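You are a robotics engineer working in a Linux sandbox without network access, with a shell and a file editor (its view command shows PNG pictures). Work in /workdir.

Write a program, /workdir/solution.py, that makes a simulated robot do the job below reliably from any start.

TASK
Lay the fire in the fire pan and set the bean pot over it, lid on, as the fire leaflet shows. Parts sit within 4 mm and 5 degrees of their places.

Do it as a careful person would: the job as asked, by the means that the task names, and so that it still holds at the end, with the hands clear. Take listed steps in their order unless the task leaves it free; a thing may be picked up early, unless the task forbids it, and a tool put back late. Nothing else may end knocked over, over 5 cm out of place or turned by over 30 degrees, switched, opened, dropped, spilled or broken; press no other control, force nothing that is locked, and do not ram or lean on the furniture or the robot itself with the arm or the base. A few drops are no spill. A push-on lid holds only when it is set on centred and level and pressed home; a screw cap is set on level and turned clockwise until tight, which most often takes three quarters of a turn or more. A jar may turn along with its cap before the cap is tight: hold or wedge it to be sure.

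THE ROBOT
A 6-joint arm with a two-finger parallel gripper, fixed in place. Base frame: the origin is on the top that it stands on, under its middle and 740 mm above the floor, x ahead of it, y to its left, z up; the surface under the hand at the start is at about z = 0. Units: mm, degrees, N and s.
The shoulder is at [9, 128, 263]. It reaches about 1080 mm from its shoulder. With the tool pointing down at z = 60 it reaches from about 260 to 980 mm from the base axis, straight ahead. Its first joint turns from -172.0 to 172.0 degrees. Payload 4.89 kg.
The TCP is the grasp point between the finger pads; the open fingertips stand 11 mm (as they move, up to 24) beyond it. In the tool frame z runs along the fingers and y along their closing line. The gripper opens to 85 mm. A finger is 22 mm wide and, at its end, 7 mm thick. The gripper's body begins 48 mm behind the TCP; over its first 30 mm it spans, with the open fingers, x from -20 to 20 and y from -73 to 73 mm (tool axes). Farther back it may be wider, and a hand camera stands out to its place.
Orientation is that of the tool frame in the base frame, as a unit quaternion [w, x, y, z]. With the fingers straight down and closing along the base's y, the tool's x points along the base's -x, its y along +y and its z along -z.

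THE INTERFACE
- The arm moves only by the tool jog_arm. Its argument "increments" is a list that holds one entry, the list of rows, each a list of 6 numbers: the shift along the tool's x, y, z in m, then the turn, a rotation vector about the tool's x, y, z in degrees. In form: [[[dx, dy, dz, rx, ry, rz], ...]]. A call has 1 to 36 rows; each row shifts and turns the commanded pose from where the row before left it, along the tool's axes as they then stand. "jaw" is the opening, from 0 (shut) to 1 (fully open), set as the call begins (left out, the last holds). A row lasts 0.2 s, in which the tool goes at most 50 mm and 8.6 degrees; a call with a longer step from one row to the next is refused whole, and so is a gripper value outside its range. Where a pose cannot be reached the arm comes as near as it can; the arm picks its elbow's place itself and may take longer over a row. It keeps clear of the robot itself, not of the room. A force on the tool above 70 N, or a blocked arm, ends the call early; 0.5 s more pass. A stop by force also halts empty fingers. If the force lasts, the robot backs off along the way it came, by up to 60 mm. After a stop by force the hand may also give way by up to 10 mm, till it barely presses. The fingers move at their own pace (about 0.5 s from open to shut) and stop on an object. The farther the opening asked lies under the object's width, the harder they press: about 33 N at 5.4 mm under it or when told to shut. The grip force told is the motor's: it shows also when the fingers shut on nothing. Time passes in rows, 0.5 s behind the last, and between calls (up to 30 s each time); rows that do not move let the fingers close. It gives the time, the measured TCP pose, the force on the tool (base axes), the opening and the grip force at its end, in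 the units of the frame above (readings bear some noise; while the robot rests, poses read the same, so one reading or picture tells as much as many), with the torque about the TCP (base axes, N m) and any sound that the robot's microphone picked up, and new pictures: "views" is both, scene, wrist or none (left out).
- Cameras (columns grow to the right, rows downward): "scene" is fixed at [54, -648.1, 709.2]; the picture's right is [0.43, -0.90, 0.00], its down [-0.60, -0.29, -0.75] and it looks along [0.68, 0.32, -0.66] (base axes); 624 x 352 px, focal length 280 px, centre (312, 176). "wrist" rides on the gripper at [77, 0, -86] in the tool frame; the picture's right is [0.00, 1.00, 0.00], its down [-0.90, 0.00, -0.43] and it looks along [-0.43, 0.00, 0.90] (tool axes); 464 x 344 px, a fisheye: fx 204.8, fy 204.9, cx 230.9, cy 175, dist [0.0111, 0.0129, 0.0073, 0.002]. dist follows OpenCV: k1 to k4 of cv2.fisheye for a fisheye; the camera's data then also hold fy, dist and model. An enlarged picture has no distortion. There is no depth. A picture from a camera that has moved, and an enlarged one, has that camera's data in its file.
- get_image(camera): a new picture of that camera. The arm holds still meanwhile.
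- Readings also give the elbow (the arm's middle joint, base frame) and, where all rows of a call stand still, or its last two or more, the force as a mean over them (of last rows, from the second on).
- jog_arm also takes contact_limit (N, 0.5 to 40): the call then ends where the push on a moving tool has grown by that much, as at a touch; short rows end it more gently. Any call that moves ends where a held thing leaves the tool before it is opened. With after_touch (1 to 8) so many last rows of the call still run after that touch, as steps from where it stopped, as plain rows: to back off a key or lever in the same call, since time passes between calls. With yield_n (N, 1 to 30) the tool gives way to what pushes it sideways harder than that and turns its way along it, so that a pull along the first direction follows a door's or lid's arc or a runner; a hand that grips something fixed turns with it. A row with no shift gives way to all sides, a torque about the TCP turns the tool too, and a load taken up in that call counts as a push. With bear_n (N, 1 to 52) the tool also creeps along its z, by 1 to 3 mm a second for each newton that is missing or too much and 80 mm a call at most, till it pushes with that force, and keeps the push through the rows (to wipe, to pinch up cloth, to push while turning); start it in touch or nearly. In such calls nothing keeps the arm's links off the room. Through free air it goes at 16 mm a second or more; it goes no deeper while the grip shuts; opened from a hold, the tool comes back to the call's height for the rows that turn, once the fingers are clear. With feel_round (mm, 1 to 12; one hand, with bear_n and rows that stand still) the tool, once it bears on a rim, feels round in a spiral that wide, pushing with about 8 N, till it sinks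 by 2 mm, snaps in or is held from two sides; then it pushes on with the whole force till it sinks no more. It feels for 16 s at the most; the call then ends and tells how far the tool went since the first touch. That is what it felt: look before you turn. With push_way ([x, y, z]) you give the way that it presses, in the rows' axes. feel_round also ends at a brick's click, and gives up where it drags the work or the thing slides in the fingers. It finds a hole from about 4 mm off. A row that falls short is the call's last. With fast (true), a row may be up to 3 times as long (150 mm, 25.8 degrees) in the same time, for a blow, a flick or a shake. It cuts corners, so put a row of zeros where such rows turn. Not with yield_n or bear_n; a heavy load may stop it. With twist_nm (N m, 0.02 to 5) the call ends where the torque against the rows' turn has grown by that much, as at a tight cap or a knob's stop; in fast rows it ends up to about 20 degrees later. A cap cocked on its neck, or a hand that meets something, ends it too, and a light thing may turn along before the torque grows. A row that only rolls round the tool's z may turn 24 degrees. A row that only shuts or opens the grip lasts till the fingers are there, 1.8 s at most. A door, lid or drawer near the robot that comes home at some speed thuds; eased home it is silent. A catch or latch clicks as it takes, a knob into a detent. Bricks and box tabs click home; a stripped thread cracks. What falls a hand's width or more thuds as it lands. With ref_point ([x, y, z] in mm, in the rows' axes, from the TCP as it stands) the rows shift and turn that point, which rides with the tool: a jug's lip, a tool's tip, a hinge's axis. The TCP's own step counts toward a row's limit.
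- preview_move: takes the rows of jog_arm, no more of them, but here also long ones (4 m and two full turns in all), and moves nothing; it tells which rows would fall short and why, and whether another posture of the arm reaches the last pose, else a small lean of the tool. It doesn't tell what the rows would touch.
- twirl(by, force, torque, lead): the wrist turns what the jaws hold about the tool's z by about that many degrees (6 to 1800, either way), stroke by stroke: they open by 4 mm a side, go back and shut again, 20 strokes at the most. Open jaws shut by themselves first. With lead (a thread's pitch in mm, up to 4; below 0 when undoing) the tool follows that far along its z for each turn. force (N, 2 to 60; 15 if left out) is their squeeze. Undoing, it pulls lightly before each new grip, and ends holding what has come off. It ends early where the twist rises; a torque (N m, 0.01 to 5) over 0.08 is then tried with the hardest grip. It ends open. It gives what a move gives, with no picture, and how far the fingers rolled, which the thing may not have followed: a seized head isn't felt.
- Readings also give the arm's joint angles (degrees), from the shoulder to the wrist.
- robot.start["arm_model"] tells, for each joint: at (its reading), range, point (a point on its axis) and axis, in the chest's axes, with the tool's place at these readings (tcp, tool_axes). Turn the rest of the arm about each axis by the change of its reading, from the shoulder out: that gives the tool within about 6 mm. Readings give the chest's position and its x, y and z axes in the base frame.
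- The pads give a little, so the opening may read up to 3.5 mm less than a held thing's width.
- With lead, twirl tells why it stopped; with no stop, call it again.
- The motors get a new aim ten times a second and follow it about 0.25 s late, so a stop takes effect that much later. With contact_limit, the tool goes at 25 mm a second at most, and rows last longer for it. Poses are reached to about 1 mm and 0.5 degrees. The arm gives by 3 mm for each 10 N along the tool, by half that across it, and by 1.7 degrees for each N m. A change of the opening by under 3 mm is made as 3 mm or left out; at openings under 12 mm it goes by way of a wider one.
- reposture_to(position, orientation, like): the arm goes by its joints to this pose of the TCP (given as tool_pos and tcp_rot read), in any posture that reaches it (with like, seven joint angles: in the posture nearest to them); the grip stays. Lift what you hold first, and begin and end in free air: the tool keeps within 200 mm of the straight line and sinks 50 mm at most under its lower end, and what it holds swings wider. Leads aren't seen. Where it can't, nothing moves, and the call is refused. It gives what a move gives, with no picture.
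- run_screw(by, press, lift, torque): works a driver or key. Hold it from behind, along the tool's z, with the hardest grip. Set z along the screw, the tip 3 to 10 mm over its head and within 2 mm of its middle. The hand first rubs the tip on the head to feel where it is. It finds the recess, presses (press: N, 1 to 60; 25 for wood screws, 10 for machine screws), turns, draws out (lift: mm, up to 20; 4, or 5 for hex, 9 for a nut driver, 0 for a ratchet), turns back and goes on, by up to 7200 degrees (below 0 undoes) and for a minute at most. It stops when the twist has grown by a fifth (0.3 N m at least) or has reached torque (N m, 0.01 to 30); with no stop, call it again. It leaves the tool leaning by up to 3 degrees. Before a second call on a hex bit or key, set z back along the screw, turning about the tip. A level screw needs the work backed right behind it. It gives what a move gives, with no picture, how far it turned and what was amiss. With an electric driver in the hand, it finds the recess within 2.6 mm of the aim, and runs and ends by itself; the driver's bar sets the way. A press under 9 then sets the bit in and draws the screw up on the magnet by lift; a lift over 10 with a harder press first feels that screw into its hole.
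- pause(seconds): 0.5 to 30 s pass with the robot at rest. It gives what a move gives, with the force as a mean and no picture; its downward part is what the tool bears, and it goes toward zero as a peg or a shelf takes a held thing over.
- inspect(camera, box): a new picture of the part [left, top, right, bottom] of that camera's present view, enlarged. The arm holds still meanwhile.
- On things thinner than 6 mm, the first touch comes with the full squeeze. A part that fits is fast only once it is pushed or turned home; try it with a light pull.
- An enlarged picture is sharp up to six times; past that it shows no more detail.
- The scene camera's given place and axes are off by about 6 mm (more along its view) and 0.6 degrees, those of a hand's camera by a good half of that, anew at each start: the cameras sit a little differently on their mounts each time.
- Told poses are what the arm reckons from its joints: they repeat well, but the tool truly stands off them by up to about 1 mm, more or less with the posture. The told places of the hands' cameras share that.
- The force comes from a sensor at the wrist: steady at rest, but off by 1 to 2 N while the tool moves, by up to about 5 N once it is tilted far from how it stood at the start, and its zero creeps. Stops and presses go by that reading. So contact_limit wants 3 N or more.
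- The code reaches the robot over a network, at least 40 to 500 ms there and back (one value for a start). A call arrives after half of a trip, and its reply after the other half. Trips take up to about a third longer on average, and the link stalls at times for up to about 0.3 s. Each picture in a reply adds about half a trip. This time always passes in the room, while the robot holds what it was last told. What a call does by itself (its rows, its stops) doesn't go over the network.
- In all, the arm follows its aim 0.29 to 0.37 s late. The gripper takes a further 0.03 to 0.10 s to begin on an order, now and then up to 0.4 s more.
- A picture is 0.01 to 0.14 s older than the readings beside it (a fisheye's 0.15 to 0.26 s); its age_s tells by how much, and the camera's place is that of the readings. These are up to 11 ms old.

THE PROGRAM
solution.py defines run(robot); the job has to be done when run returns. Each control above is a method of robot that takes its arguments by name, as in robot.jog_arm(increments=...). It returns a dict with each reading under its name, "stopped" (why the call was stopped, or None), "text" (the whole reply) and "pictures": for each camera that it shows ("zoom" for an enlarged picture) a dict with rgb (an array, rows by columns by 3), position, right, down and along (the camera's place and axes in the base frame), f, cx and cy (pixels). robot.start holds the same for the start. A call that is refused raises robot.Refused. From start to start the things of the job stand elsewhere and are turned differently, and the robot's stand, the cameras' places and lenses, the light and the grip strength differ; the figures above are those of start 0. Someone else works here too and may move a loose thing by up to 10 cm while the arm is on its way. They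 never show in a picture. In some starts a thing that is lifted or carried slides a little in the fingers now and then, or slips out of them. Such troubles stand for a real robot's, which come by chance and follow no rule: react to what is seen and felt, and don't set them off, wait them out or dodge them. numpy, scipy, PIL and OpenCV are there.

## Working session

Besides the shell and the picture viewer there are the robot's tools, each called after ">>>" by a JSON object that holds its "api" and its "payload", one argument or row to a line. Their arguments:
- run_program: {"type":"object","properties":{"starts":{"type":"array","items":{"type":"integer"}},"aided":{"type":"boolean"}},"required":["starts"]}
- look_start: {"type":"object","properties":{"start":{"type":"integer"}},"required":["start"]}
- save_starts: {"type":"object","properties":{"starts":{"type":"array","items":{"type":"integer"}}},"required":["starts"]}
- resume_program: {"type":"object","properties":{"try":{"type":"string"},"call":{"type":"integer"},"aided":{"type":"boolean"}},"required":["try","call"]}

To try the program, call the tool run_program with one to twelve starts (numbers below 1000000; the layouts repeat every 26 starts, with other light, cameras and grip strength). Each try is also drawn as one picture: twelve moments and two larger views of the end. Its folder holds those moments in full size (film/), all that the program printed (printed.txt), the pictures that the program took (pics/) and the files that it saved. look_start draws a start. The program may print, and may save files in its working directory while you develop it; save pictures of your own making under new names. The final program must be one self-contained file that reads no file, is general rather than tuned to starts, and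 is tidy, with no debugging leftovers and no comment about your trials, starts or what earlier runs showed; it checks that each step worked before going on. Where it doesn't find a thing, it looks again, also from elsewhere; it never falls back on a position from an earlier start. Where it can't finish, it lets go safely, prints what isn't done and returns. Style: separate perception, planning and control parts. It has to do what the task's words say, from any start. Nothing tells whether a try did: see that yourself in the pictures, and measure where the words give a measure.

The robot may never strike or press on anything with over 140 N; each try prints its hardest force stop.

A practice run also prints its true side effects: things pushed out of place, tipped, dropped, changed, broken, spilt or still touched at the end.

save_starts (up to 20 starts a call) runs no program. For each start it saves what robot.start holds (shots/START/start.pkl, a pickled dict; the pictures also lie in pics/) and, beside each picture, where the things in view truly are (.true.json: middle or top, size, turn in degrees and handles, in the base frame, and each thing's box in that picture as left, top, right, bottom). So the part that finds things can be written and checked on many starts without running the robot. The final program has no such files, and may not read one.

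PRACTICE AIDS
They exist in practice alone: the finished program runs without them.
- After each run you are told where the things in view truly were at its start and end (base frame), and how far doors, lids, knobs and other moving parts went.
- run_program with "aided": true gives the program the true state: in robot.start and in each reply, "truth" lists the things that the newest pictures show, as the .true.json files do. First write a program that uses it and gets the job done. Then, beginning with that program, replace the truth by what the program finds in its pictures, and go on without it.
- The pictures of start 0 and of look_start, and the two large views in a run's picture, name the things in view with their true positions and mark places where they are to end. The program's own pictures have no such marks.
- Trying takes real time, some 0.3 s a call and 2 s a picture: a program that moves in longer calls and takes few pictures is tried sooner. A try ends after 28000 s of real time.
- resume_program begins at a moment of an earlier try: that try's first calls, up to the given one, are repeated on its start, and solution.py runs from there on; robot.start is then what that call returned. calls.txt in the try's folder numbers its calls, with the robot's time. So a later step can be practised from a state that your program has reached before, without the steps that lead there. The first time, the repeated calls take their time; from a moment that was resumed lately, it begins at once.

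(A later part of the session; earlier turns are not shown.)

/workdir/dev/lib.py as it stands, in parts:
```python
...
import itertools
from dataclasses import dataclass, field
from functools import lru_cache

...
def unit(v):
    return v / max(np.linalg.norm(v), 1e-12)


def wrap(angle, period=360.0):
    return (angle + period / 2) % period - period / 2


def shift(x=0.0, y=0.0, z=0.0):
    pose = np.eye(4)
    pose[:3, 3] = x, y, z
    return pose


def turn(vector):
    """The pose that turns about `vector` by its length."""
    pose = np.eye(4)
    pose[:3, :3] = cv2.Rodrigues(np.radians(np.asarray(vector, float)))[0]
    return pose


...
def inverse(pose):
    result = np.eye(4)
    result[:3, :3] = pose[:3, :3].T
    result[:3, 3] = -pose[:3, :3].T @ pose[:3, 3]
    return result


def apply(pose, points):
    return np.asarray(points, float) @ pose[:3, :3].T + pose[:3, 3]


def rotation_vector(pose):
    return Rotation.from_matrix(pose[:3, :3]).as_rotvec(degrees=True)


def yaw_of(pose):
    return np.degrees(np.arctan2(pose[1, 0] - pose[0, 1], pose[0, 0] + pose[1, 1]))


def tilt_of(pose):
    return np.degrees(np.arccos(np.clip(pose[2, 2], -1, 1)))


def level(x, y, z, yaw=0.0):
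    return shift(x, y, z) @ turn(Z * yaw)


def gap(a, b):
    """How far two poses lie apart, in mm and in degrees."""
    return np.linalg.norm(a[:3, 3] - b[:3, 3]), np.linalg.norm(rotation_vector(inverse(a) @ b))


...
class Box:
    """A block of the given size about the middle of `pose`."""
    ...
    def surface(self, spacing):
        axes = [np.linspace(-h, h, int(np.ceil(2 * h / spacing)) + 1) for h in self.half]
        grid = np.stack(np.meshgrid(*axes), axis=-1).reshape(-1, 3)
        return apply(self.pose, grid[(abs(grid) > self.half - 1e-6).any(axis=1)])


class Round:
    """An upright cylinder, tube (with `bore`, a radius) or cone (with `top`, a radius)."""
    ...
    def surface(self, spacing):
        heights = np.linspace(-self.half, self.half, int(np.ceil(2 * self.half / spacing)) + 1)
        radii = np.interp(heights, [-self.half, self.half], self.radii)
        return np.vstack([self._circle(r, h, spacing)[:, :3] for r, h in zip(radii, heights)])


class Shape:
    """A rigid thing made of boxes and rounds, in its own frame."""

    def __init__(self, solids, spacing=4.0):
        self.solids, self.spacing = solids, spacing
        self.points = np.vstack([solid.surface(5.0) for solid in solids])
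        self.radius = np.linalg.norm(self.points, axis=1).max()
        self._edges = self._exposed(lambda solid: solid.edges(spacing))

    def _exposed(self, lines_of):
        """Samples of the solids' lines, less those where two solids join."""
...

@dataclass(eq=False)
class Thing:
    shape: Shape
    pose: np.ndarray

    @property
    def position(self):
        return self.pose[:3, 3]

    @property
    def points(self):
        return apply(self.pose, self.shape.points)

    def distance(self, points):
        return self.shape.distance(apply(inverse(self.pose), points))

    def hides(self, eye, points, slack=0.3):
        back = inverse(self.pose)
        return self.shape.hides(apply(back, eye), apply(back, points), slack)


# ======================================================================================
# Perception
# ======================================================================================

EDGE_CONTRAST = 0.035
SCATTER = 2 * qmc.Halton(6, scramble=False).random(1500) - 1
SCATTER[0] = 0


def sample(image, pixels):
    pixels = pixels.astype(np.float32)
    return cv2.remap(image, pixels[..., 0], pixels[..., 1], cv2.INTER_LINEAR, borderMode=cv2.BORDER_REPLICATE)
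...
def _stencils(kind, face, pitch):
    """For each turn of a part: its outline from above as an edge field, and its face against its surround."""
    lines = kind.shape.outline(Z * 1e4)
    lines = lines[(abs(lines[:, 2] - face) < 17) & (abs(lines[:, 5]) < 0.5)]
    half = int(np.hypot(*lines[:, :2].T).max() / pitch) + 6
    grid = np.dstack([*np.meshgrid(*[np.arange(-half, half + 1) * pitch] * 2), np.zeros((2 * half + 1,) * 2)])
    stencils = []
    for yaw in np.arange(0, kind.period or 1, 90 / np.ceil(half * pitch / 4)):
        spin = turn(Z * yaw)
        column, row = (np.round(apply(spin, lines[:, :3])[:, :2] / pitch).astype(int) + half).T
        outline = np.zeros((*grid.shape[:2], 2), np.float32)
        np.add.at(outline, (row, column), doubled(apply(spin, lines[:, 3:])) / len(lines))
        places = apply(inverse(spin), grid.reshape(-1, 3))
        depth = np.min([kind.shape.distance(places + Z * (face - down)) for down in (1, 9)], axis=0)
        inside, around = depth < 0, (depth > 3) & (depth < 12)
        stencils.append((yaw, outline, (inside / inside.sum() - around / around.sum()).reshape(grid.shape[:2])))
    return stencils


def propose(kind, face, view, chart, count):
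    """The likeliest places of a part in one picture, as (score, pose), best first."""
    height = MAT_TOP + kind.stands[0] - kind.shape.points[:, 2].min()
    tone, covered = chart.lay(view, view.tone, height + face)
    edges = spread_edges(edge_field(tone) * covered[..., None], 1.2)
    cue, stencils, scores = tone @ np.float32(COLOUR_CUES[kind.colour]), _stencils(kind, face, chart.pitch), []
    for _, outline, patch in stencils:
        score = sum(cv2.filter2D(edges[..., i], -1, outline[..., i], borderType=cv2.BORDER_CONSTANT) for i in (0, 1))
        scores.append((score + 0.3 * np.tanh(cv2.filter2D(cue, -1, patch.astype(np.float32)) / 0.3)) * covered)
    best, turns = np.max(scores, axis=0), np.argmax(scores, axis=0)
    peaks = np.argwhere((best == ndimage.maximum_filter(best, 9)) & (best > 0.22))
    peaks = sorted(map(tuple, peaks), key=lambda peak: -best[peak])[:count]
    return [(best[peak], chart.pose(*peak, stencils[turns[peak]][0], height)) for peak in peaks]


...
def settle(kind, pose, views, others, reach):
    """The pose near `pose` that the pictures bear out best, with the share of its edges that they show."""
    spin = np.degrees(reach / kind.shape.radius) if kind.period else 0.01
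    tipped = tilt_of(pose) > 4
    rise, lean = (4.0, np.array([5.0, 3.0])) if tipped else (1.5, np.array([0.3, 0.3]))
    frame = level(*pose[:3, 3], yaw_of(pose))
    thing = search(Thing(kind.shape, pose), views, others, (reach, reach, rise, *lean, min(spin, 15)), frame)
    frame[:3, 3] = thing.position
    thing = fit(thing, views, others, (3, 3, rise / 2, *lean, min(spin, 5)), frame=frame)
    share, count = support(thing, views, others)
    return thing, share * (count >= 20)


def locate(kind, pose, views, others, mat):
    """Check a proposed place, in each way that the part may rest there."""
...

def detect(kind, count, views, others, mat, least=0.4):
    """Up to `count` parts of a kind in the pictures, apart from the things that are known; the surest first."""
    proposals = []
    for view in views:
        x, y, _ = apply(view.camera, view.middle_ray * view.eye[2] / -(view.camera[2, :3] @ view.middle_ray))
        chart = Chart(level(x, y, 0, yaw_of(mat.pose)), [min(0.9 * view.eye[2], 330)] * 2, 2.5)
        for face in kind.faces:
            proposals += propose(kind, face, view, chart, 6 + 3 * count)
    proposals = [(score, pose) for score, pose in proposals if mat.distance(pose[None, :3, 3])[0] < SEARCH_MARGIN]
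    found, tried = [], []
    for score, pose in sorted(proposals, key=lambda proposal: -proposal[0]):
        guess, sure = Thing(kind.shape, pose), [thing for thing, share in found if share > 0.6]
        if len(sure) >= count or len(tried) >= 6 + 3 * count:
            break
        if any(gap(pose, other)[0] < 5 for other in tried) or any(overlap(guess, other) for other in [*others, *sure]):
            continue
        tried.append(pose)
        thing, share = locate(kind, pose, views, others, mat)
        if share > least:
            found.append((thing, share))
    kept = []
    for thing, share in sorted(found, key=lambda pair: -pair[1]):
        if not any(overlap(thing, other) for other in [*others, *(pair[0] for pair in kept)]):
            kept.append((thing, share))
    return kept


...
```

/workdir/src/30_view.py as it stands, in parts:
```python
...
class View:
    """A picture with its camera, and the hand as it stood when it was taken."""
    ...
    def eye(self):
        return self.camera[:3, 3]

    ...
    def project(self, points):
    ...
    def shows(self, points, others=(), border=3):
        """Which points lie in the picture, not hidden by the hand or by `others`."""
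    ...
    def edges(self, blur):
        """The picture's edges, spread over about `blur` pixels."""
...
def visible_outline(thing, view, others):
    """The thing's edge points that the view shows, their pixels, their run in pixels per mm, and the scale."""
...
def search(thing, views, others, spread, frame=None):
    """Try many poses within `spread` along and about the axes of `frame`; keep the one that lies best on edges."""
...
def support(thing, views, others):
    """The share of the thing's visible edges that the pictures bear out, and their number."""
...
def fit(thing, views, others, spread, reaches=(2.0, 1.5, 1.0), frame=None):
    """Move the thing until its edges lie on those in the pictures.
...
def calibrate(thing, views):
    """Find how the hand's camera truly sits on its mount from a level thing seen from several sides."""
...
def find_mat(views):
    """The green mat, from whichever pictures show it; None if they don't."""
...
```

```bash
cd /workdir; python - <<'EOF'
import re
p='src/10_geometry.py'; s=open(p).read()
s=s.replace("from dataclasses import dataclass, field\nfrom functools import lru_cache","from dataclasses import dataclass\nfrom functools import cached_property, lru_cache")
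s=s.replace('''        self.points = np.vstack([solid.surface(5.0) for solid in solids])
        self.radius = np.linalg.norm(self.points, axis=1).max()
        self._edges = self._exposed(lambda solid: solid.edges(spacing))
''','''        self.points = np.vstack([solid.surface(grain) for solid in solids])
        self.low, self.high = self.points.min(axis=0), self.points.max(axis=0)
        self.radius = np.linalg.norm(self.points, axis=1).max()

    @cached_property
    def _edges(self):
        return self._exposed(lambda solid: solid.edges(self.spacing))
''').replace("def __init__(self, solids, spacing=4.0):","def __init__(self, solids, spacing=3.0, grain=5.0):")
s+='''

@dataclass(eq=False)
class Thing:
    """A shape at a pose."""
    shape: Shape
    pose: np.ndarray

    @property
    def position(self):
        return self.pose[:3, 3]

    @property
    def points(self):
        return apply(self.pose, self.shape.points)

    def moved(self, change):
        return Thing(self.shape, change @ self.pose)

    def distance(self, points):
        return self.shape.distance(apply(inverse(self.pose), points))

    def nearest(self, points, enough):
        """The least distance from the points to the thing, or `enough` if it is more."""
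        local = apply(inverse(self.pose), points)
        local = local[((local > self.shape.low - enough) & (local < self.shape.high + enough)).all(axis=1)]
        return min(enough, self.shape.distance(local).min()) if len(local) else enough

    def hides(self, eye, points, slack=0.3):
        back = inverse(self.pose)
        return self.shape.hides(apply(back, eye), apply(back, points), slack)
'''
open(p,'w').write(s)

for p in ('src/35_find.py','src/30_view.py'):
    s=open(p).read()
    s=s.replace("kind.shape.points[:, 2].min()","kind.low[2]").replace("kind.shape.","kind.").replace("Thing(kind.shape,","Thing(kind,")
    s=s.replace("len(tried) >= 6 + 3 * count","len(tried) >= 10 + 7 * count").replace("least=0.4","least=0.5")
    open(p,'w').write(s)
EOF
cat > src/20_models.py <<'EOF'


# ======================================================================================
# Models: the parts, the leaflet's plan and the robot's own shape
# ======================================================================================

MAT_SIZE = np.array([838.0, 334.0, 12.0])
MAT_TOP = MAT_SIZE[2]
PAN_FLOOR, PAN_RIM, RIB_TOP, SOCKET_TOP = 4.0, 20.0, 10.5, 35.5
GRATE_HEIGHT, STARTER_SIDE, STICK_SIDE, STICK_LENGTH = 11.0, 30.0, 18.0, 125.0
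COLLAR_TOP, LEG_LENGTH, HOLDER_HEIGHT = 109.0, 128.0, 20.0
RING_HEIGHT, REST_HEIGHT, POT_FOOT, POT_HEIGHT = 8.0, 9.0, 6.0, 56.0
LID_PLUG, KNOB_LOW, KNOB_TOP = 6.0, 24.0, 38.0
STICK_OFFSET, STICK_LAYERS = 40.0, 4
CORNERS = [(83.0 * a, 83.0 * b) for a, b in ((1, 1), (-1, 1), (1, -1), (-1, -1))]
QUARTERS = [turn(Z * angle) for angle in (0, 90, 180, 270)]


def slab(x, y, low, high, length, width, **options):
    return Box(shift(x, y, (low + high) / 2), (length, width, high - low), **options)


def four_times(box):
    return [Box(quarter @ box.pose, 2 * box.half, box.bevel, box.seen) for quarter in QUARTERS]


class Kind(Shape):
    """A sort of part. It looks the same after a turn of `period` about z (0: it is round),
    shows outlines from above at the heights `faces`, and may rest at the heights `stands` over the mat."""

    def __init__(self, name, colour, period, faces, solids, spacing=3.0, stands=(0.0,)):
        super().__init__(solids, spacing)
        self.name, self.colour, self.period, self.faces, self.stands = name, colour, period, faces, stands


MAT = Shape([slab(0, 0, 0, MAT_TOP, *MAT_SIZE[:2])], grain=50.0)
HOLDER = Shape([Round(0, HOLDER_HEIGHT, 12, bore=7)], 2.0)
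SOCKET = Shape([Round(0, SOCKET_TOP - PAN_FLOOR, 10.6, bore=6.2)], 1.5)
RING_RESTS = Shape([slab(x, 0, 0, REST_HEIGHT, 8, 116) for x in (-29, 29)])
LEAFLET_SPACE = Shape([Box(turn(X * -30) @ shift(0, 30, 155), (700, 60, 310))], grain=50.0)
PEDESTAL = Shape([slab(0, -43, 64, 101, 302, 350), Round(101, 330, 78, at=(60, 0))], grain=50.0)
SHOULDER_SPACE = Shape([Round(185, 330, 210, at=(60, 0))], grain=50.0)

PAN = Kind("pan", "iron", 90, [PAN_RIM], [
    slab(0, 0, 0, PAN_FLOOR, 204, 204, seen=False),
    *four_times(slab(0, 101.2, PAN_FLOOR, PAN_RIM, 180, 3)),
    *four_times(slab(0, 68.5, PAN_FLOOR, RIB_TOP, 50, 3.6)),
    *[Round(PAN_FLOOR, SOCKET_TOP, 10.6, bore=6.2, at=corner) for corner in CORNERS]])
GRATE = Kind("grate", "iron", 180, [GRATE_HEIGHT], [
    *[slab(0, y, 0, GRATE_HEIGHT, 130, 9) for y in (-60.5, 60.5)],
    *[slab(x, 0, 0, GRATE_HEIGHT, 9, 112) for x in (-60.5, -30.25, 0, 30.25, 60.5)],
    slab(0, 0, 0, GRATE_HEIGHT, 60, 32)])
STARTER = Kind("starter", "wood", 90, [STARTER_SIDE / 2], [Box(shift(), [STARTER_SIDE] * 3, bevel=0.4)], 2.0)
STICK = Kind("stick", "wood", 180, [STICK_SIDE / 2], [
    Box(shift(), (STICK_LENGTH, STICK_SIDE, STICK_SIDE), bevel=0.3)], 2.0)
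LEG = Kind("leg", "steel", 0, [COLLAR_TOP], [
    Round(0, COLLAR_TOP - 4, 6), Round(COLLAR_TOP - 4, COLLAR_TOP, 10),
    Round(COLLAR_TOP, 119, 4), Round(119, LEG_LENGTH, 4, top=1)], 2.0)
LEG_IN_HOLDER = Kind("leg", "wood", 0, [HOLDER_HEIGHT, COLLAR_TOP], LEG.solids + HOLDER.solids, 2.0)
RING = Kind("ring", "iron", 90, [RING_HEIGHT], [
    Round(0, RING_HEIGHT, 50, bore=34),
    *four_times(Box(turn(Z * 45) @ shift(78, 0, RING_HEIGHT / 2), (64, 12, RING_HEIGHT))),
    *[Round(0, RING_HEIGHT, 11.5, bore=5.75, at=corner) for corner in CORNERS]], stands=(REST_HEIGHT, 0.0))
POT = Kind("pot", "blue", 180, [POT_HEIGHT], [
    Round(POT_FOOT, POT_HEIGHT, 49, bore=47), Round(POT_FOOT, 36, 47, seen=False), Round(0, POT_FOOT, 32, seen=False),
    *[slab(x, 0, 42, 50, 18, 28, bevel=0.9) for x in (-57, 57)]])
LID = Kind("lid", "blue", 0, [LID_PLUG + 2], [
    Round(LID_PLUG, LID_PLUG + 2, 50), Round(LID_PLUG + 2, 16, 49, top=6, seen=False),
    Round(0, LID_PLUG, 45, seen=False), Round(16, KNOB_LOW, 5, seen=False), Round(KNOB_LOW, KNOB_TOP, 10.3)])


@dataclass(eq=False)
class Step:
    """One part of the leaflet's plan. Its place is given in the pan's frame, whose x runs along the mat."""
    name: str
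    kind: Kind
    place: np.ndarray
    entry: float = 0.0      # how deep it goes into or over what holds it
    part: Thing = None      # the part, once it has been laid


def leaflet_steps():
    grate_top, ring_seat = PAN_FLOOR + GRATE_HEIGHT, PAN_FLOOR + COLLAR_TOP
    pot_seat = ring_seat + RING_HEIGHT - POT_FOOT
    return [Step("the grate", GRATE, shift(z=PAN_FLOOR), RIB_TOP - PAN_FLOOR),
            Step("the fire starter", STARTER, shift(z=grate_top + STARTER_SIDE / 2)),
            *[Step(f"a stick of layer {layer + 1}", STICK,
                   turn(Z * 90 * layer) @ shift(0, side * STICK_OFFSET, grate_top + (layer + 0.5) * STICK_SIDE))
              for layer in range(STICK_LAYERS) for side in (1, -1)],
            *[Step("a leg", LEG, shift(*corner, PAN_FLOOR), SOCKET_TOP - PAN_FLOOR) for corner in CORNERS],
            Step("the pot ring", RING, shift(z=ring_seat), LEG_LENGTH - COLLAR_TOP),
            Step("the bean pot", POT, shift(z=pot_seat), POT_FOOT),
            Step("the lid", LID, shift(z=pot_seat + POT_HEIGHT - LID_PLUG), LID_PLUG)]


def finger_reach(opening):
    """How far the fingertips stand beyond the TCP; they swing on 57 mm links."""
    return np.sqrt(57.2 ** 2 - (opening / 2 - 5.7) ** 2) - 32.8


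@lru_cache(maxsize=None)
def hand_shape(opening):
    """The gripper with its camera, in the tool frame."""
    def link(a, b, width):
        along = np.subtract(b, a)
        pose = shift(0, *np.add(a, b) / 2) @ turn(X * np.degrees(np.arctan2(along[1], along[0])))
        return Box(pose, (width, np.linalg.norm(along) + 10, 12))

    tip, half = finger_reach(opening), opening / 2
    solids = [slab(0, 0, -105, -48, 40, 76), Round(-190, -105, 42),
              slab(-46, 0, -127, -86, 26, 40), slab(86, 0, -122, -76, 40, 40)]
    for side in (-1, 1):
        knuckle = (side * (half + 25.5), tip - 50.5)
        solids += [slab(0, side * (half + 3.3), tip - 37.5, tip, 22, 6.6),
                   slab(0, side * (half + 9.5), tip - 44, tip - 6, 15, 6),
                   link((side * (half + 7.5), tip - 44), (side * 13.2, -77), 36),
                   link(knuckle, (side * (55 + opening * 0.1), -63 - opening * 0.28), 28)]
    return Shape(solids, grain=6.0)
EOF
cat > src/38_scene.py <<'EOF'


def find_in_hand(held, view, others):
    """Where a held part sits in the fingers, in the tool frame, and how well the picture bears that out."""
    hand = view.hand.pose
    frame, guess = hand @ shift(z=15), held.moved(hand)
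    tries = []
    for spread in (None, (4, 0.5, 4, 1, 5, 1), (14, 0.5, 14, 1, 25, 1)):
        start = guess if spread is None else search(guess, [view], others, spread, frame)
        thing = fit(start, [view], others, (2, 0.5, 1.5, 1.5, 3, 1), frame=frame)
        tries.append((thing, support(thing, [view], others)[0] - 0.04 * len(tries)))
    thing, share = max(tries, key=lambda pair: pair[1])
    return thing.moved(inverse(hand)), share


class Scene:
    """What is known of the things on the table."""

    def __init__(self, mat, steps):
        self.mat, self.steps, self.pan = mat, steps, None
        self.fixtures, self.loose = [Thing(PEDESTAL, np.eye(4))], []
        self.shunned = []

    @property
    def built(self):
        return [step.part for step in self.steps if step.part]

    def things(self, *without):
        known = [self.pan, *self.fixtures, *self.loose, *self.built]
        return [thing for thing in known if thing and thing not in without]

    def lacking(self, kind):
        """How many parts of a kind are neither laid nor known to lie about."""
        return (sum(step.kind is kind and not step.part for step in self.steps)
                - sum(part.shape is kind for part in self.loose))

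    def find_pan(self, views):
        for pan, _ in detect(PAN, 1, views, self.fixtures, self.mat)[:1]:
            along = yaw_of(self.mat.pose)
            self.pan = Thing(PAN, level(*pan.position[:2], MAT_TOP, along + wrap(yaw_of(pan.pose) - along, 90)))
        return self.pan

    def trace_mat(self, views):
        """Find the mat's edges closely, and keep clear of the leaflet that stands behind the pan."""
        for spread in ((70, 25, 0.1, 0.01, 0.01, 3), (10, 5, 0.1, 0.01, 0.01, 0.6)):
            self.mat = search(self.mat, views, self.things(), spread, self.mat.pose)
        self.mat = fit(self.mat, views, self.things(), (5, 5, 0.1, 0.01, 0.01, 1))
        x, y, _ = apply(inverse(self.mat.pose), self.pan.position)
        behind = shift(x) @ turn(Z * 180 * (y < 0)) @ shift(y=MAT_SIZE[1] / 2 + 35)
        self.shunned = [Thing(LEAFLET_SPACE, self.mat.pose @ behind)]

    def confirm(self, part, views):
        """Measure a loose part anew. Tells whether the last of the pictures still shows it there."""
        others = self.things(part)
        tries = [settle(part.shape, part.pose, views, others, 5.0)]
        if len(views) > 1 and part.shape is not LEG:
            tries.append(locate(part.shape, part.pose, views, others, self.mat))
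        thing, _ = max(tries, key=lambda pair: pair[1])
        if not thing or support(thing, views[-1:], others)[0] < 0.42:
            return False
        part.pose = thing.pose
        return True

    def update(self, views):
        """Forget the loose parts that the pictures show to be gone, and look in them for all that lack."""
        for part in list(self.loose):
            showing = [view for view in views if view.shows(part.points, self.things(part)).mean() > 0.8]
            if showing and settle(part.shape, part.pose, showing, self.things(part), 5.0)[1] < 0.35:
                self.loose.remove(part)
        for kind in (GRATE, RING, POT, LID, STICK, STARTER, LEG):
            count = self.lacking(kind)
            if count > 0:
                found = detect(LEG_IN_HOLDER if kind is LEG else kind, count, views, self.things(), self.mat)
                for part, _ in found[:count]:
                    self._add(part, views)

    def _add(self, part, views):
        if part.shape is LEG_IN_HOLDER:
            self.fixtures.append(Thing(HOLDER, part.pose))
            part = Thing(LEG, part.pose)
        self.loose.append(part)
        if part.shape is RING and part.position[2] > MAT_TOP + REST_HEIGHT / 2:
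            rests = [Thing(RING_RESTS, part.pose @ quarter @ shift(z=-REST_HEIGHT)) for quarter in QUARTERS[:2]]
            self.fixtures.append(max(rests, key=lambda thing: support(thing, views, self.things())[0]))

    def goal(self, step):
        """Where a step's part belongs, going by the parts that bear it."""
        goal = self.pan.pose @ step.place
        bearers = self.bearers(step)
        if step.kind in (RING, POT, LID):
            tops = [apply(bearer.pose, Z * bearer.shape.high[2]) for bearer in bearers]
            goal[:2, 3] = np.mean(tops, axis=0)[:2]
        return goal

    def bearers(self, step):
        """The things that a step's part has to be set true to."""
        if step.kind is LEG:
            return [Thing(SOCKET, self.pan.pose @ step.place)]
        below = {RING: LEG, POT: RING, LID: POT}.get(step.kind)
        return [part for part in self.built if part.shape is below] or [self.pan]

    def drift(self, step, view, held):
        """How far beside their known places a step's bearers show in a picture."""
        total, weight = np.zeros(3), 8.0
        for bearer in self.bearers(step):
            others = [held, *self.things(bearer, self.pan)]
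            seen = search(bearer, [view], others, (3, 3, 0.1, 0.01, 0.01, 0.01))
            seen = fit(seen, [view], others, (1.5, 1.5, 0.1, 0.01, 0.01, 0.01))
            share, count = support(seen, [view], others)
            if share > 0.35:
                total, weight = total + (seen.position - bearer.position) * share * count, weight + share * count
        return shift(*(total / max(weight - 8, 8))[:2])
EOF
cat > src/40_kin.py <<'EOF'


# ======================================================================================
# Planning
# ======================================================================================

DOWN = turn(Y * 180)
HOVER = 45.0        # how far back from a grip the hand looks, and lets off after it
TRAVEL_FLOOR = 75.0     # nothing is carried lower than this, in case a part has been moved unseen


class Kinematics:
    """Which poses the arm reaches in the posture that it starts in, and the ways between them."""

    ELBOW_RANGE, WRIST_RADIUS, ROLL_LIMIT, LIMB_RADIUS = (14.0, 154.0), 200.0, 170.0, 60.0

    def __init__(self, start):
        model = start["arm_model"]
        points, axes = np.array(model["point"]), np.array(model["axis"])
        wrist = points[6] + axes[6] * ((points[5] - points[6]) @ axes[6])
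        self.shoulder = points[0] + start["chest position"]
        self.upper, self.fore, self.link = (np.linalg.norm(np.cross(b - a, axes[1])) for a, b in
                                            ((points[1], points[3]), (points[3], points[4]), (points[4], wrist)))
        self.offset = (wrist - points[0]) @ axes[1]
        self.length = np.linalg.norm(model["tcp"] - wrist)

    def outward(self, point):
        return unit((point - self.shoulder) * (1, 1, 0))

    def _wrist(self, pose):
        """The wrist's middle from the shoulder, the elbow's axis and the direction of the wrist's link."""
        wrist = pose[:3, 3] - self.length * pose[:3, 2] - self.shoulder
        swing = np.arctan2(wrist[1], wrist[0]) - np.arcsin(min(1, self.offset / max(np.hypot(*wrist[:2]), 1e-6)))
        side = np.array([-np.sin(swing), np.cos(swing), 0])
        return wrist, side, unit(np.cross(pose[:3, 2], side))

    def joints(self, pose):
        """The wrist's distance from the base axis, the elbow's bend and the hand's roll."""
        wrist, side, link = self._wrist(pose)
        span = np.linalg.norm(wrist - self.offset * side - self.link * link)
        bend = (span ** 2 - self.upper ** 2 - self.fore ** 2) / (2 * self.upper * self.fore)
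        roll = np.arctan2(link @ pose[:3, 1], -link @ pose[:3, 0])
        return np.hypot(*wrist[:2]), np.degrees(np.arccos(np.clip(bend, -1, 1))), np.degrees(roll)

    def limbs(self, pose):
        """Points along the middle of the wrist's three housings."""
        wrist, side, link = self._wrist(pose)
        knee = wrist - self.link * link
        corners = np.array([wrist + 40 * pose[:3, 2], wrist, knee, knee - (self.offset + 20) * side])
        return self.shoulder + np.linspace(corners[:-1], corners[1:], 5).reshape(-1, 3)

    def leeway(self, pose):
        """How far the pose lies within the arm's limits, roughly in degrees; negative if it is out of reach."""
        radius, bend, roll = self.joints(pose)
        low, high = self.ELBOW_RANGE
        return min((radius - self.WRIST_RADIUS) / 2, bend - low, 2 * (high - bend), self.ROLL_LIMIT - abs(roll))

    def path(self, poses, pace=45.0):
        """Straight ways from pose to pose in steps of one row, turning the way that the wrist allows."""
        steps = []
        for a, b in zip(poses, poses[1:]):
            change = b @ inverse(a)
            yaw = yaw_of(change)
            lean = rotation_vector(change @ turn(Z * -yaw))
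            yaw += 360 * round((self.joints(a)[2] - self.joints(b)[2] - yaw) / 360)
            offset = b[:3, 3] - a[:3, 3]
            swing = np.hypot(yaw, np.linalg.norm(lean))
            count = int(np.ceil(max(np.linalg.norm(offset) / pace, swing / 8.0) - 1e-3))
            for share in np.arange(1, count + 1) / max(count, 1):
                pose = turn(lean * share) @ turn(Z * yaw * share) @ a
                pose[:3, 3] = a[:3, 3] + offset * share
                steps.append(pose)
        return steps or [poses[-1]]


@dataclass(frozen=True, eq=False)
class Grip:
    """The tool's pose in a part's frame, the part's width there, and the opening to come with."""
    pose: np.ndarray
    width: float
    opening: int
    cost: float


def _pinches(frame, width, floor, leans, plays=(10, 5), inset=8.0, cost=0.0):
    """Grips that close along the y of `frame`, `inset` mm behind the fingertips, which stay above `floor`."""
    for flip, lean, play in itertools.product((0, 180), sorted({*leans, *np.negative(leans)}), plays):
        dip = inset * np.cos(np.radians(lean)) + 11 * abs(np.sin(np.radians(lean)))
        pose = shift(z=max(0, floor + dip - frame[2, 3])) @ frame @ turn(Z * flip) @ DOWN @ turn(Y * lean)
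        yield Grip(pose @ shift(z=inset - finger_reach(width)), width, round(width + 2 * play),
                   cost + 0.2 * (plays[0] - play))


@lru_cache(maxsize=None)
def grips(kind):
    def spun(step, end=180):
        return [turn(Z * angle) for angle in range(0, end, step)]

    if kind is GRATE:
        sets = [_pinches(turn(Z * 90), 69.5, 2.5, (0, 10, 20), plays=(4,))]
    elif kind is STARTER:
        sets = [_pinches(spin @ shift(z=-3), STARTER_SIDE, -11, (0, 15, 30, 45), (10, 5, 3)) for spin in spun(90)]
    elif kind is STICK:
        sets = [_pinches(shift(x), STICK_SIDE, -5.5, (0, 10, 20, 30, 40), (9, 5, 3), cost=abs(x) / 25)
                for x in (0, -16, 16, -32, 32, -40, 40)]
    elif kind is LEG:
        sets = [_pinches(spin @ shift(z=COLLAR_TOP - 2), 20, 0, (0, 15), plays=(8, 5)) for spin in spun(30)]
    elif kind is RING:
        sets = [_pinches(spin @ shift(y=42), 17.5, floor, (0, 12, 24, 36), plays=(7, 4), cost=cost)
                for spin in spun(90, 360) for floor, cost in ((-6, 0), (2, 3))]
    elif kind is POT:
        sets = [_pinches(spin @ shift(y=48), 3, 38, (0, 10, 20), plays=(7,)) for spin in spun(15, 360)]
    else:
        sets = [_pinches(spin @ shift(z=KNOB_TOP - 8), 20.6, 18, (0, 15, 30, 40, 50)) for spin in spun(15)]
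    return [grip for each in sets for grip in each if Thing(kind, inverse(grip.pose)).nearest(
        hand_shape(grip.opening).points, 5.0) > 1]


class Planner:
    """Chooses grips, viewpoints and routes that keep the hand clear of all that is known."""

    def __init__(self, kinematics, scene, eye):
        self.kinematics, self.scene, self.eye = kinematics, scene, eye

    def distances(self, pose, opening, held=None, without=(), enough=20.0):
        """How near the hand, with what it holds, comes to the table and to each thing."""
        points = apply(pose, hand_shape(round(opening)).points)
        things, extra = [self.scene.mat, *self.scene.shunned, *self.scene.things(*without)], []
        if held:
            load = apply(pose, held.points)
            points, extra = np.vstack([points, load]), [Thing(SHOULDER_SPACE, np.eye(4)).nearest(load, enough)]
        limbs, girth = self.kinematics.limbs(pose), self.kinematics.LIMB_RADIUS
        for thing in things:
            near = points[points[:, 2] < thing.position[2] + thing.shape.radius + enough]
            extra.append(min(thing.nearest(near, enough), thing.nearest(limbs, enough + girth) - girth))
        return np.array([min(points[:, 2].min(), enough), *extra])

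    def _strain(self, pose):
        """The cost of working at a pose, for its lean and for how near it is to the arm's limits."""
        leeway = min(self.kinematics.leeway(each) for each in (pose, pose @ shift(z=-HOVER), shift(z=30) @ pose))
        lean = 180 - tilt_of(pose)
        if leeway < 0 or lean > 62:
            return np.inf
        return lean / 12 + max(0, 12 - leeway) / 4 + abs(self.kinematics.joints(pose)[2]) / 300

    def _crowding(self, pose, opening, without):
        """The cost of coming to a grip or leaving it with open fingers, for what stands close by."""
        gaps = np.min([self.distances(pose @ shift(z=-back), opening, None, without, 8.0)
                       for back in (0, HOVER / 2, HOVER)], axis=0)
        return np.inf if gaps.min() < 1 else ((8 - gaps) ** 2).sum() / 12

    def _placings(self, kind, hold, goal):
        """The tool's poses that put a part at its goal, with their costs; `hold` is the tool in the part's frame."""
        poses = [goal @ turn(Z * angle) @ hold for angle in np.arange(0, 360, kind.period or 30)]
        return sorted(((self._strain(pose), pose) for pose in poses), key=lambda pair: pair[0])

    def placing(self, held, opening, goal, start):
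        """The best pose of the tool for setting down what it holds, or None."""
        roll = self.kinematics.joints(start)[2]
        options = [(strain + self._crowding(pose, opening, ()) + abs(self.kinematics.joints(pose)[2] - roll) / 200, pose)
                   for strain, pose in self._placings(held.shape, inverse(held.pose), goal) if strain < np.inf]
        cost, pose = min(options, key=lambda pair: pair[0], default=(np.inf, None))
        return pose if cost < np.inf else None

    def grip(self, part, goal, allowed):
        """The best grip, of those `allowed`, with which the part can be both taken and set at its goal, or None."""
        best = (np.inf, None)
        options = [(grip.cost + self._strain(part.pose @ grip.pose), grip) for grip in grips(part.shape)]
        for cost, grip in sorted(options, key=lambda pair: pair[0]):
            if cost >= best[0]:
                break
            cost += self._crowding(part.pose @ grip.pose, grip.opening, [part])
            for strain, pose in self._placings(part.shape, grip.pose, goal) if cost < best[0] else []:
                if cost + strain < best[0] - 0.1:
                    total = cost + strain + self._crowding(pose, grip.opening, [part])
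                    if total < best[0] and allowed(grip):
                        best = total, grip
        return best[1]

    def viewpoint(self, points, attitudes, rays, distance, opening, without=()):
        """A pose from which the camera sees the points along one of the `rays` (tool axes), or None."""
        best, target = (0.0, None), (points.min(axis=0) + points.max(axis=0)) / 2
        for rank, (attitude, ray) in enumerate(itertools.product(attitudes, rays)):
            pose = attitude.copy()
            pose[:3, 3] = target - pose[:3, :3] @ (self.eye + unit(np.array(ray)) * distance)
            if best[0] < 1 - 0.02 * rank and self.kinematics.leeway(pose) > 2:
                hidden = [thing.hides(apply(pose, self.eye), points) for thing in self.scene.things(*without)]
                merit = 1 - np.any(hidden, axis=0).mean() - 0.02 * rank
                if merit > best[0] and self.distances(pose, opening).min() > 15:
                    best = merit, pose
        return best[1]

    def overhead(self, target, yaw):
        """Attitudes of the tool for looking down at a place, the least leaning first."""
        across = np.cross(self.kinematics.outward(target), Z)
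        return [turn(across * lean) @ turn(Z * yaw) @ DOWN for lean in (0, 12, -12, 24, -24, 36, -36)]

    def route(self, start, goal, opening, held=None):
        """Poses that lead from start to goal over all that stands between, or None."""
        def room(pose):
            return self.distances(pose, opening, held).min()

        def free(poses, margin):
            return all(self.kinematics.leeway(pose) > -4 and room(pose) >= margin
                       for pose in self.kinematics.path(poses, 22.0))

        def climb(end, height):
            outward = self.kinematics.outward(end[:3, 3])
            outward *= np.sign(550 - (end[:3, 3] - self.kinematics.shoulder) @ outward)
            for aside in (0, 40, 80, 120, 160, 200):
                moved = shift(*outward * aside) @ end
                poses = [end, moved, shift(z=max(0, height - end[2, 3])) @ moved]
                if free(poses, min(10.0, room(end) - 2)):
                    return poses

        def lowest(pose):
            points = hand_shape(round(opening)).points
            return apply(pose, np.vstack([points, held.points]) if held else points)[:, 2].min()

        near = gap(start, goal)[0] < 200 or min(lowest(start), lowest(goal)) > TRAVEL_FLOOR
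        if near and free([start, goal], min(18.0, room(start) - 1, room(goal) - 1)):
            return [goal]
        least = TRAVEL_FLOOR + max(pose[2, 3] - lowest(pose) for pose in (start, goal))
        for height in np.arange(least, 460, 25):
            up, down = climb(start, height), climb(goal, height)
            if up and down and free([up[-1], down[-1]], 18.0):
                return up[1:] + down[::-1]
        return None
EOF
cat > src/50_arm.py <<'EOF'


# ======================================================================================
# Control
# ======================================================================================

class Trouble(Exception):
    """A step went otherwise than planned."""


class Arm:
    """Moves the tool through poses and keeps the readings."""

    FULL_OPENING, MOST_ROWS = 85.0, 36

    def __init__(self, robot):
        self.robot, self.mount = robot, np.eye(4)
        self.kinematics = Kinematics(robot.start)
        self._read(robot.start)
        self.aim = self.pose
        self._first_view = View(robot.start["pictures"]["wrist"], self.hand, self.mount)
        self.eye = apply(inverse(self.pose), self._first_view.eye)

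    def _read(self, reply):
        w, x, y, z = reply["tcp_rot"]
        self.pose = shift(*reply["tool_pos"])
        self.pose[:3, :3] = Rotation.from_quat([x, y, z, w]).as_matrix()
        self.opening = float(np.clip(reply["grip_width"], 0, self.FULL_OPENING))
        self.force = np.array(reply.get("mean force", reply["contact_force"]), float)
        self.reply = reply

    @property
    def hand(self):
        return Thing(hand_shape(round(self.opening)), self.pose)

    def _rows(self, poses):
        steps = [inverse(a) @ b for a, b in zip([self.aim, *poses], poses)]
        return [[[*map(float, step[:3, 3] / 1000), *map(float, rotation_vector(step))] for step in steps]]

    def follow(self, poses, **options):
        """Go through the poses, one row each. Tells whether the arm got to the last of them."""
        for first in range(0, len(poses), self.MOST_ROWS):
            part = poses[first:first + self.MOST_ROWS]
            self._read(self.robot.jog_arm(increments=self._rows(part), **options))
            if self.reply["stopped"] or "out of reach" in self.reply["text"]:
                self.aim = self.pose
                return False
            self.aim = part[-1]
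        return True

    def go(self, *goals, pace=45.0, **options):
        return self.follow(self.kinematics.path([self.aim, *goals], pace), **options)

    def trued(self, goal):
        """The aim that brings the tool to a pose near its present one, for all that the arm sags."""
        return goal @ inverse(self.pose) @ self.aim

    def set_opening(self, opening):
        return self.follow([self.aim], jaw=opening / self.FULL_OPENING)

    def wide_view(self):
        return View(self.robot.get_image(camera="wrist")["pictures"]["wrist"], self.hand, self.mount)

    def zoom(self, box):
        picture = self.robot.inspect(camera="wrist", box=[int(value) for value in box])["pictures"]["zoom"]
        return View(picture, self.hand, self.mount)

    def view(self, points, margin=10.0):
        """A picture from the hand's camera, enlarged as far as it still takes in the points."""
        wide = self._first_view
        height, width = wide.colour.shape[:2]
        pixels = np.clip(wide.project(apply(wide.hand.pose @ inverse(self.pose), points)), 0, (width, height))
        low, high = pixels.min(axis=0) - margin, pixels.max(axis=0) + margin
        if (high - low).max() > 300:
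            return self.wide_view()
        half = np.clip((high - low).max() / 2, 38, 125)
        middle = np.clip((low + high) / 2, half, (width - half, height - half))
        return self.zoom([*(middle - half), *(middle + half)])
EOF
cat > src/55_job.py <<'EOF'


class Builder:
    """Carries out the leaflet's steps, checking each one."""

    SURVEY_BOX, SURVEY_RAY = (106, 0, 356, 250), (-0.09, 0, 1)
    TRIES = 6

    def __init__(self, robot):
        self.robot, self.arm, self.steps = robot, Arm(robot), leaflet_steps()
        self.scene = self.planner = self.held = self.grip = None

    # ---- moving and looking

    def move(self, goal, opening=None):
        """Take the hand to a pose, over whatever is in the way."""
        arm, options = self.arm, {}
        if opening is not None and abs(opening - arm.opening) > 1:
            options["jaw"] = opening / arm.FULL_OPENING
        route = self.planner.route(arm.aim, goal, max(arm.opening, opening or 0), self.held)
        if route is None:
            raise Trouble("there is no clear way for the hand")
        if not arm.go(*route, pace=35.0 if self.held else 45.0, **options):
            raise Trouble(f"the arm stopped on its way ({arm.reply['stopped'] or 'out of reach'})")

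    def look_down(self, target, distance, yaw, attitudes=None):
        """A broad picture of a place from above; None if the camera can't be brought there."""
        attitudes = attitudes or self.planner.overhead(target, yaw)
        pose = self.planner.viewpoint(target[None], attitudes, [self.SURVEY_RAY], distance, self.arm.FULL_OPENING,
                                      self.scene.things(self.scene.fixtures[0]))
        if pose is None:
            return None
        self.move(pose, self.arm.FULL_OPENING)
        return self.arm.zoom(self.SURVEY_BOX)

    def sweep(self, aside=-20.0, distance=400.0, spin=0.0):
        """Pictures from above, all along the mat."""
        frame = self.scene.mat.pose
        views = [self.look_down(apply(frame, (x, aside, MAT_TOP)), distance, yaw_of(frame) + spin)
                 for x in (-280, -90, 100, 290)]
        return [view for view in views if view]

    def find_workplace(self):
        """Find the mat in the first pictures, or else by looking around."""
        arm = self.arm
        views = [View(picture, arm.hand) for picture in self.robot.start["pictures"].values()]
        for bearing in (0, -45, 45, None):
            mat = find_mat(views)
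            if mat:
                self.scene = Scene(mat, self.steps)
                self.planner = Planner(arm.kinematics, self.scene, arm.eye)
                return
            if bearing is not None:
                arm.go(turn(Z * bearing) @ shift(550, 0, 450) @ DOWN)
                views.append(arm.wide_view())
        raise Trouble("the mat is nowhere to be seen")

    def survey(self):
        """Find the pan, true the camera on it, and find the parts."""
        scene = self.scene
        for aside, spin in ((-20, 0), (60, 30), (-60, -30)):
            views = self.sweep(aside, spin=spin)
            if scene.find_pan(views):
                break
        else:
            raise Trouble("the pan is nowhere to be seen")
        middle, frame = scene.pan.position + Z * PAN_RIM, scene.pan.pose[:3, :3]
        close = [self.look_down(middle, distance, 0, [turn(frame @ lean) @ turn(Z * (yaw_of(scene.pan.pose) + spin)) @ DOWN])
                 for spin, lean, distance in ((-80, (0, 0, 0), 300), (0, (0, -22, 0), 290), (80, (0, 0, 0), 300))]
        calibrate(scene.pan, [view for view in close + views if view and view.shows(scene.pan.points).mean() > 0.6])
        scene.trace_mat(views)
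        scene.update(views + [view for view in close if view][1:2])
        if any(scene.lacking(step.kind) for step in self.steps):
            scene.update(self.sweep(40, 360, 25))

    def look_around(self, place, kind):
        """Look for a part that was last known near a place: there first, then everywhere, from several sides."""
        scene, yaw = self.scene, yaw_of(self.scene.mat.pose)
        if place is not None:
            side = scene.mat.pose[:3, 1]
            views = [self.look_down(place * (1, 1, 0) + side * aside, 380, yaw) for aside in (-50, 50)]
            scene.update([view for view in views if view])
        for aside, distance, spin in ((-20, 400, 0), (50, 360, 30), (-80, 360, -30)):
            if not scene.lacking(kind):
                return
            scene.update(self.sweep(aside, distance, spin))
            if any(part.shape is kind for part in scene.loose):
                return

    # ---- taking a part

    def choose(self, step):
        """The loose part to use for a step, and the grip for it: the nearest one that can be taken."""
        scene = self.scene
        if not any(part.shape is step.kind for part in scene.loose):
            self.look_around(None, step.kind)
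        parts = [part for part in scene.loose if part.shape is step.kind]
        for part in sorted(parts, key=lambda part: gap(part.pose, scene.pan.pose)[0]):
            grip = self.planner.grip(part, scene.goal(step), lambda grip: True)
            if grip:
                return part, grip
        raise Trouble("no grip on it is free" if parts else "it is nowhere to be seen")

    def confirm(self, part, views):
        if not self.scene.confirm(part, views):
            self.scene.loose.remove(part)
            self.arm.go(shift(z=30) @ self.arm.aim)
            self.look_around(part.position, part.shape)
            raise Trouble("it is no longer where it was")

    def take(self, step):
        arm, scene = self.arm, self.scene
        part, grip = self.choose(step)
        rays = [(x, y, 1) for x in (-0.15, -0.4, 0.1) for y in (0.45, -0.45)] + [(-0.15, 0, 1)]
        pose = self.planner.viewpoint(part.points[::7], [part.pose @ grip.pose], rays, 190 + part.shape.radius,
                                      grip.opening, [part])
        views = []
        if pose is not None:
            self.move(pose, grip.opening)
            views.append(arm.view(part.points))
            self.confirm(part, views)
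        self.move(part.pose @ grip.pose @ shift(z=-HOVER), grip.opening)
        views.append(arm.view(part.points))
        self.confirm(part, views)
        pick = part.pose @ grip.pose
        hover, target = arm.trued(pick @ shift(z=-HOVER)), arm.trued(pick)
        if not arm.go(hover, target, pace=5.0, contact_limit=6.0):
            arm.go(hover)
            raise Trouble("the fingers met something on their way to it")
        hold = inverse(arm.pose) @ part.pose
        arm.set_opening(0)
        if abs(arm.opening + 1 - grip.width) > 5:
            arm.set_opening(grip.opening)
            arm.go(hover)
            raise Trouble("the fingers did not close on it as they should")
        scene.loose.remove(part)
        self.held, self.grip = Thing(part.shape, hold), grip
        self.lift(HOLDER_HEIGHT + 15 if part.shape is LEG else 25)

    def lift(self, height):
        if not self.arm.go(shift(z=height) @ self.arm.aim, pace=10.0):
            raise Trouble("it did not lift")

    # ---- laying it

    def sight(self, step, goal):
        """Measure the held part and its place in one picture; gives the place."""
        arm, scene = self.arm, self.scene
        part = self.held.moved(arm.pose)
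        view = arm.view(np.vstack([part.points, apply(goal, step.kind.points)]))
        held, share = find_in_hand(self.held, view, scene.things())
        if share < 0.3:
            raise Trouble("it can't be made out in the fingers")
        self.held = held
        return scene.drift(step, view, held.moved(arm.pose)) @ scene.goal(step)

    def lay(self, step):
        arm, scene = self.arm, self.scene
        goal = scene.goal(step)
        place = self.planner.placing(self.held, self.grip.opening, goal, arm.aim)
        if place is None:
            raise Trouble("there is no room for the hand at its place")
        spin = inverse(goal) @ place @ self.held.pose
        self.move(shift(z=step.entry + 25) @ place)
        for clear in (10, 4):
            goal = self.sight(step, goal)
            place = goal @ spin @ inverse(self.held.pose)
            arm.go(arm.trued(shift(z=step.entry + clear) @ place), pace=8.0)
        seat = arm.trued(place)
        touched = not arm.go(shift(z=-3) @ seat, pace=1.5, contact_limit=4.0)
        proud = (arm.pose @ self.held.pose)[2, 3] - goal[2, 3]
        self.release(step)

    def release(self, step):
        arm, scene = self.arm, self.scene
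        step.part, self.held = self.held.moved(arm.pose), None
        arm.set_opening(self.grip.opening)
        arm.go(arm.aim @ shift(z=-HOVER), pace=12.0)
        view = arm.view(step.part.points)
        goal = scene.goal(step)
        guess = level(*step.part.position[:2], goal[2, 3], yaw_of(step.part.pose))
        seen, share = settle(step.kind, guess, [view], scene.things(step.part), 4.0)
        step.part.pose = seen.pose

    def build(self):
        self.find_workplace()
        self.survey()
        for step in self.steps:
            for attempt in range(self.TRIES):
                try:
                    self.take(step)
                    break
                except Trouble as trouble:
                    print(step.name, trouble)
                    if self.held:
                        raise
            self.lay(step)
        self.arm.go(shift(z=60) @ self.arm.aim)


def run(robot):
    Builder(robot).build()
EOF
cat > dev/debug.py <<'EOF'


# ---- development hooks
import pickle, time, traceback
np.set_printoptions(precision=2, suppress=True, linewidth=200)
_B = []
_N = [0]
def _pp(pose): return f"{pose[:3,3]} yaw {yaw_of(pose):.1f} tilt {tilt_of(pose):.1f}"
def _draw(tag, view, things, others=()):
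    im = (255*(view.picture['rgb'][..., ::-1]/255.)**0.75).astype(np.uint8)
    im = cv2.resize(im, None, fx=1.5, fy=1.5, interpolation=cv2.INTER_CUBIC)
    for t, col in zip(things, [(0,0,255)]+[(0,255,255)]*20):
        px = visible_outline(t, view, [o for o in [*things, *others] if o is not t])[1]
        for u, v in (px + 0.5) * 1.5 - 0.5: cv2.circle(im, (int(u*16), int(v*16)), 10, col, -1, cv2.LINE_AA, 4)
    _N[0] += 1
    cv2.imwrite(f"d{_N[0]:03d}_{tag}.jpg", im)
    return _N[0]
def _wrap(owner, name, after):
    inner = getattr(owner, name) if owner else globals()[name]
    def outer(*a, **k):
        r = inner(*a, **k); after(r, *a, **k); return r
    if owner: setattr(owner, name, outer)
    else: globals()[name] = outer
def _follow(r, arm, poses, **o):
    e = inverse(poses[-1]) @ arm.pose
    if o or not r: print(f"    jog {len(poses)} {o} ok={r} t={arm.reply.get('time_s')} at {arm.pose[:3,3]} err {arm.pose[:3,3]-poses[-1][:3,3]} {rotation_vector(e)} w={arm.opening} F={arm.force} M={arm.reply.get('moment')} {arm.reply['stopped'] or ''}" + (' TEXT '+arm.reply['text'][:400] if not r and not arm.reply['stopped'] else '') + (' SOUND '+str(arm.reply['sound']) if arm.reply.get('sound') else ''))
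_wrap(Arm, 'follow', _follow)
def _confirm(r, scene, part, views):
    n = _draw('look_'+part.shape.name, views[-1], [part], scene.things(part))
    print(f"  [{n}] confirm {part.shape.name} {r} {_pp(part.pose)} sup {[round(float(support(part,[v],scene.things(part))[0]),2) for v in views]}")
_wrap(Scene, 'confirm', _confirm)
def _inhand(r, held, view, others):
    d = r[0].pose @ inverse(held.pose)
    print(f"  inhand {held.shape.name} share {r[1]:.2f} shift {r[0].position-held.position} rot {rotation_vector(d)} world {_pp(view.hand.pose @ r[0].pose)}")
_wrap(None, 'find_in_hand', _inhand)
def _drift(r, scene, step, view, held):
    n = _draw('hand_'+step.kind.name, view, [held]+[b.moved(r) for b in scene.bearers(step)], scene.things(*scene.bearers(step), scene.pan))
    print(f"  [{n}] drift {r[:2,3]}")
_wrap(Scene, 'drift', _drift)
def _update(r, scene, views):
    print('  update:', [(p.shape.name, *p.position.round().astype(int).tolist()) + ((f'T{tilt_of(p.pose):.0f}',) if tilt_of(p.pose) > 4 else ()) for p in scene.loose])
_wrap(Scene, 'update', _update)
_wrap(None, 'calibrate', lambda r, t, v: print('  calibrate', len(v), _pp(t.pose), v[0].mount[:3,3], rotation_vector(v[0].mount)))
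_wrap(Builder, 'choose', lambda r, b, step: print(f"== {step.name} t={b.arm.reply.get('time_s')} cpu={time.process_time():.0f}: {_pp(r[0].pose)} grip at {r[1].pose[:3,3]} lean {180-tilt_of(r[0].pose@r[1].pose):.0f} open {r[1].opening} joints {np.array(b.arm.kinematics.joints(r[0].pose@r[1].pose))}"))
_LAST = []
_wrap(Arm, 'view', lambda r, *a, **k: _LAST.append(r))
def _release(r, b, step, *a, **k):
    if not step.part: return
    n = _draw('laid_'+step.kind.name, _LAST[-1], [step.part], b.scene.things(step.part)); del _LAST[:]
    e = inverse(b.scene.pan.pose @ step.place) @ step.part.pose
    print(f"  [{n}] LAID {step.name} off {e[:3,3]} yaw {wrap(yaw_of(e), step.kind.period or 1e-9):.1f} tilt {tilt_of(e):.1f}")
_wrap(Builder, 'release', _release)
EOF
cat > dev/mk.sh <<'EOF'
cd /workdir; cat src/[1-5]*.py > dev/lib.py; cat dev/lib.py dev/debug.py "$@" > solution.py; python -c "import solution"
EOF
sh dev/mk.sh; python - <<'EOF'
import sys,time; sys.path.insert(0,'/workdir/dev')
from lib import *
for k in (GRATE,STARTER,STICK,LEG,RING,POT,LID):
    t=time.time(); print(k.name,len(grips(k)),len(k.points),round(time.time()-t,2))
print(len(hand_shape(30).points))
EOF
```

```text
grate 10 2052 0.01
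starter 84 218 0.02
stick 378 434 0.07
leg 72 362 0.02
ring 224 933 0.08
pot 180 1395 0.07
lid 432 494 0.12
2944
```

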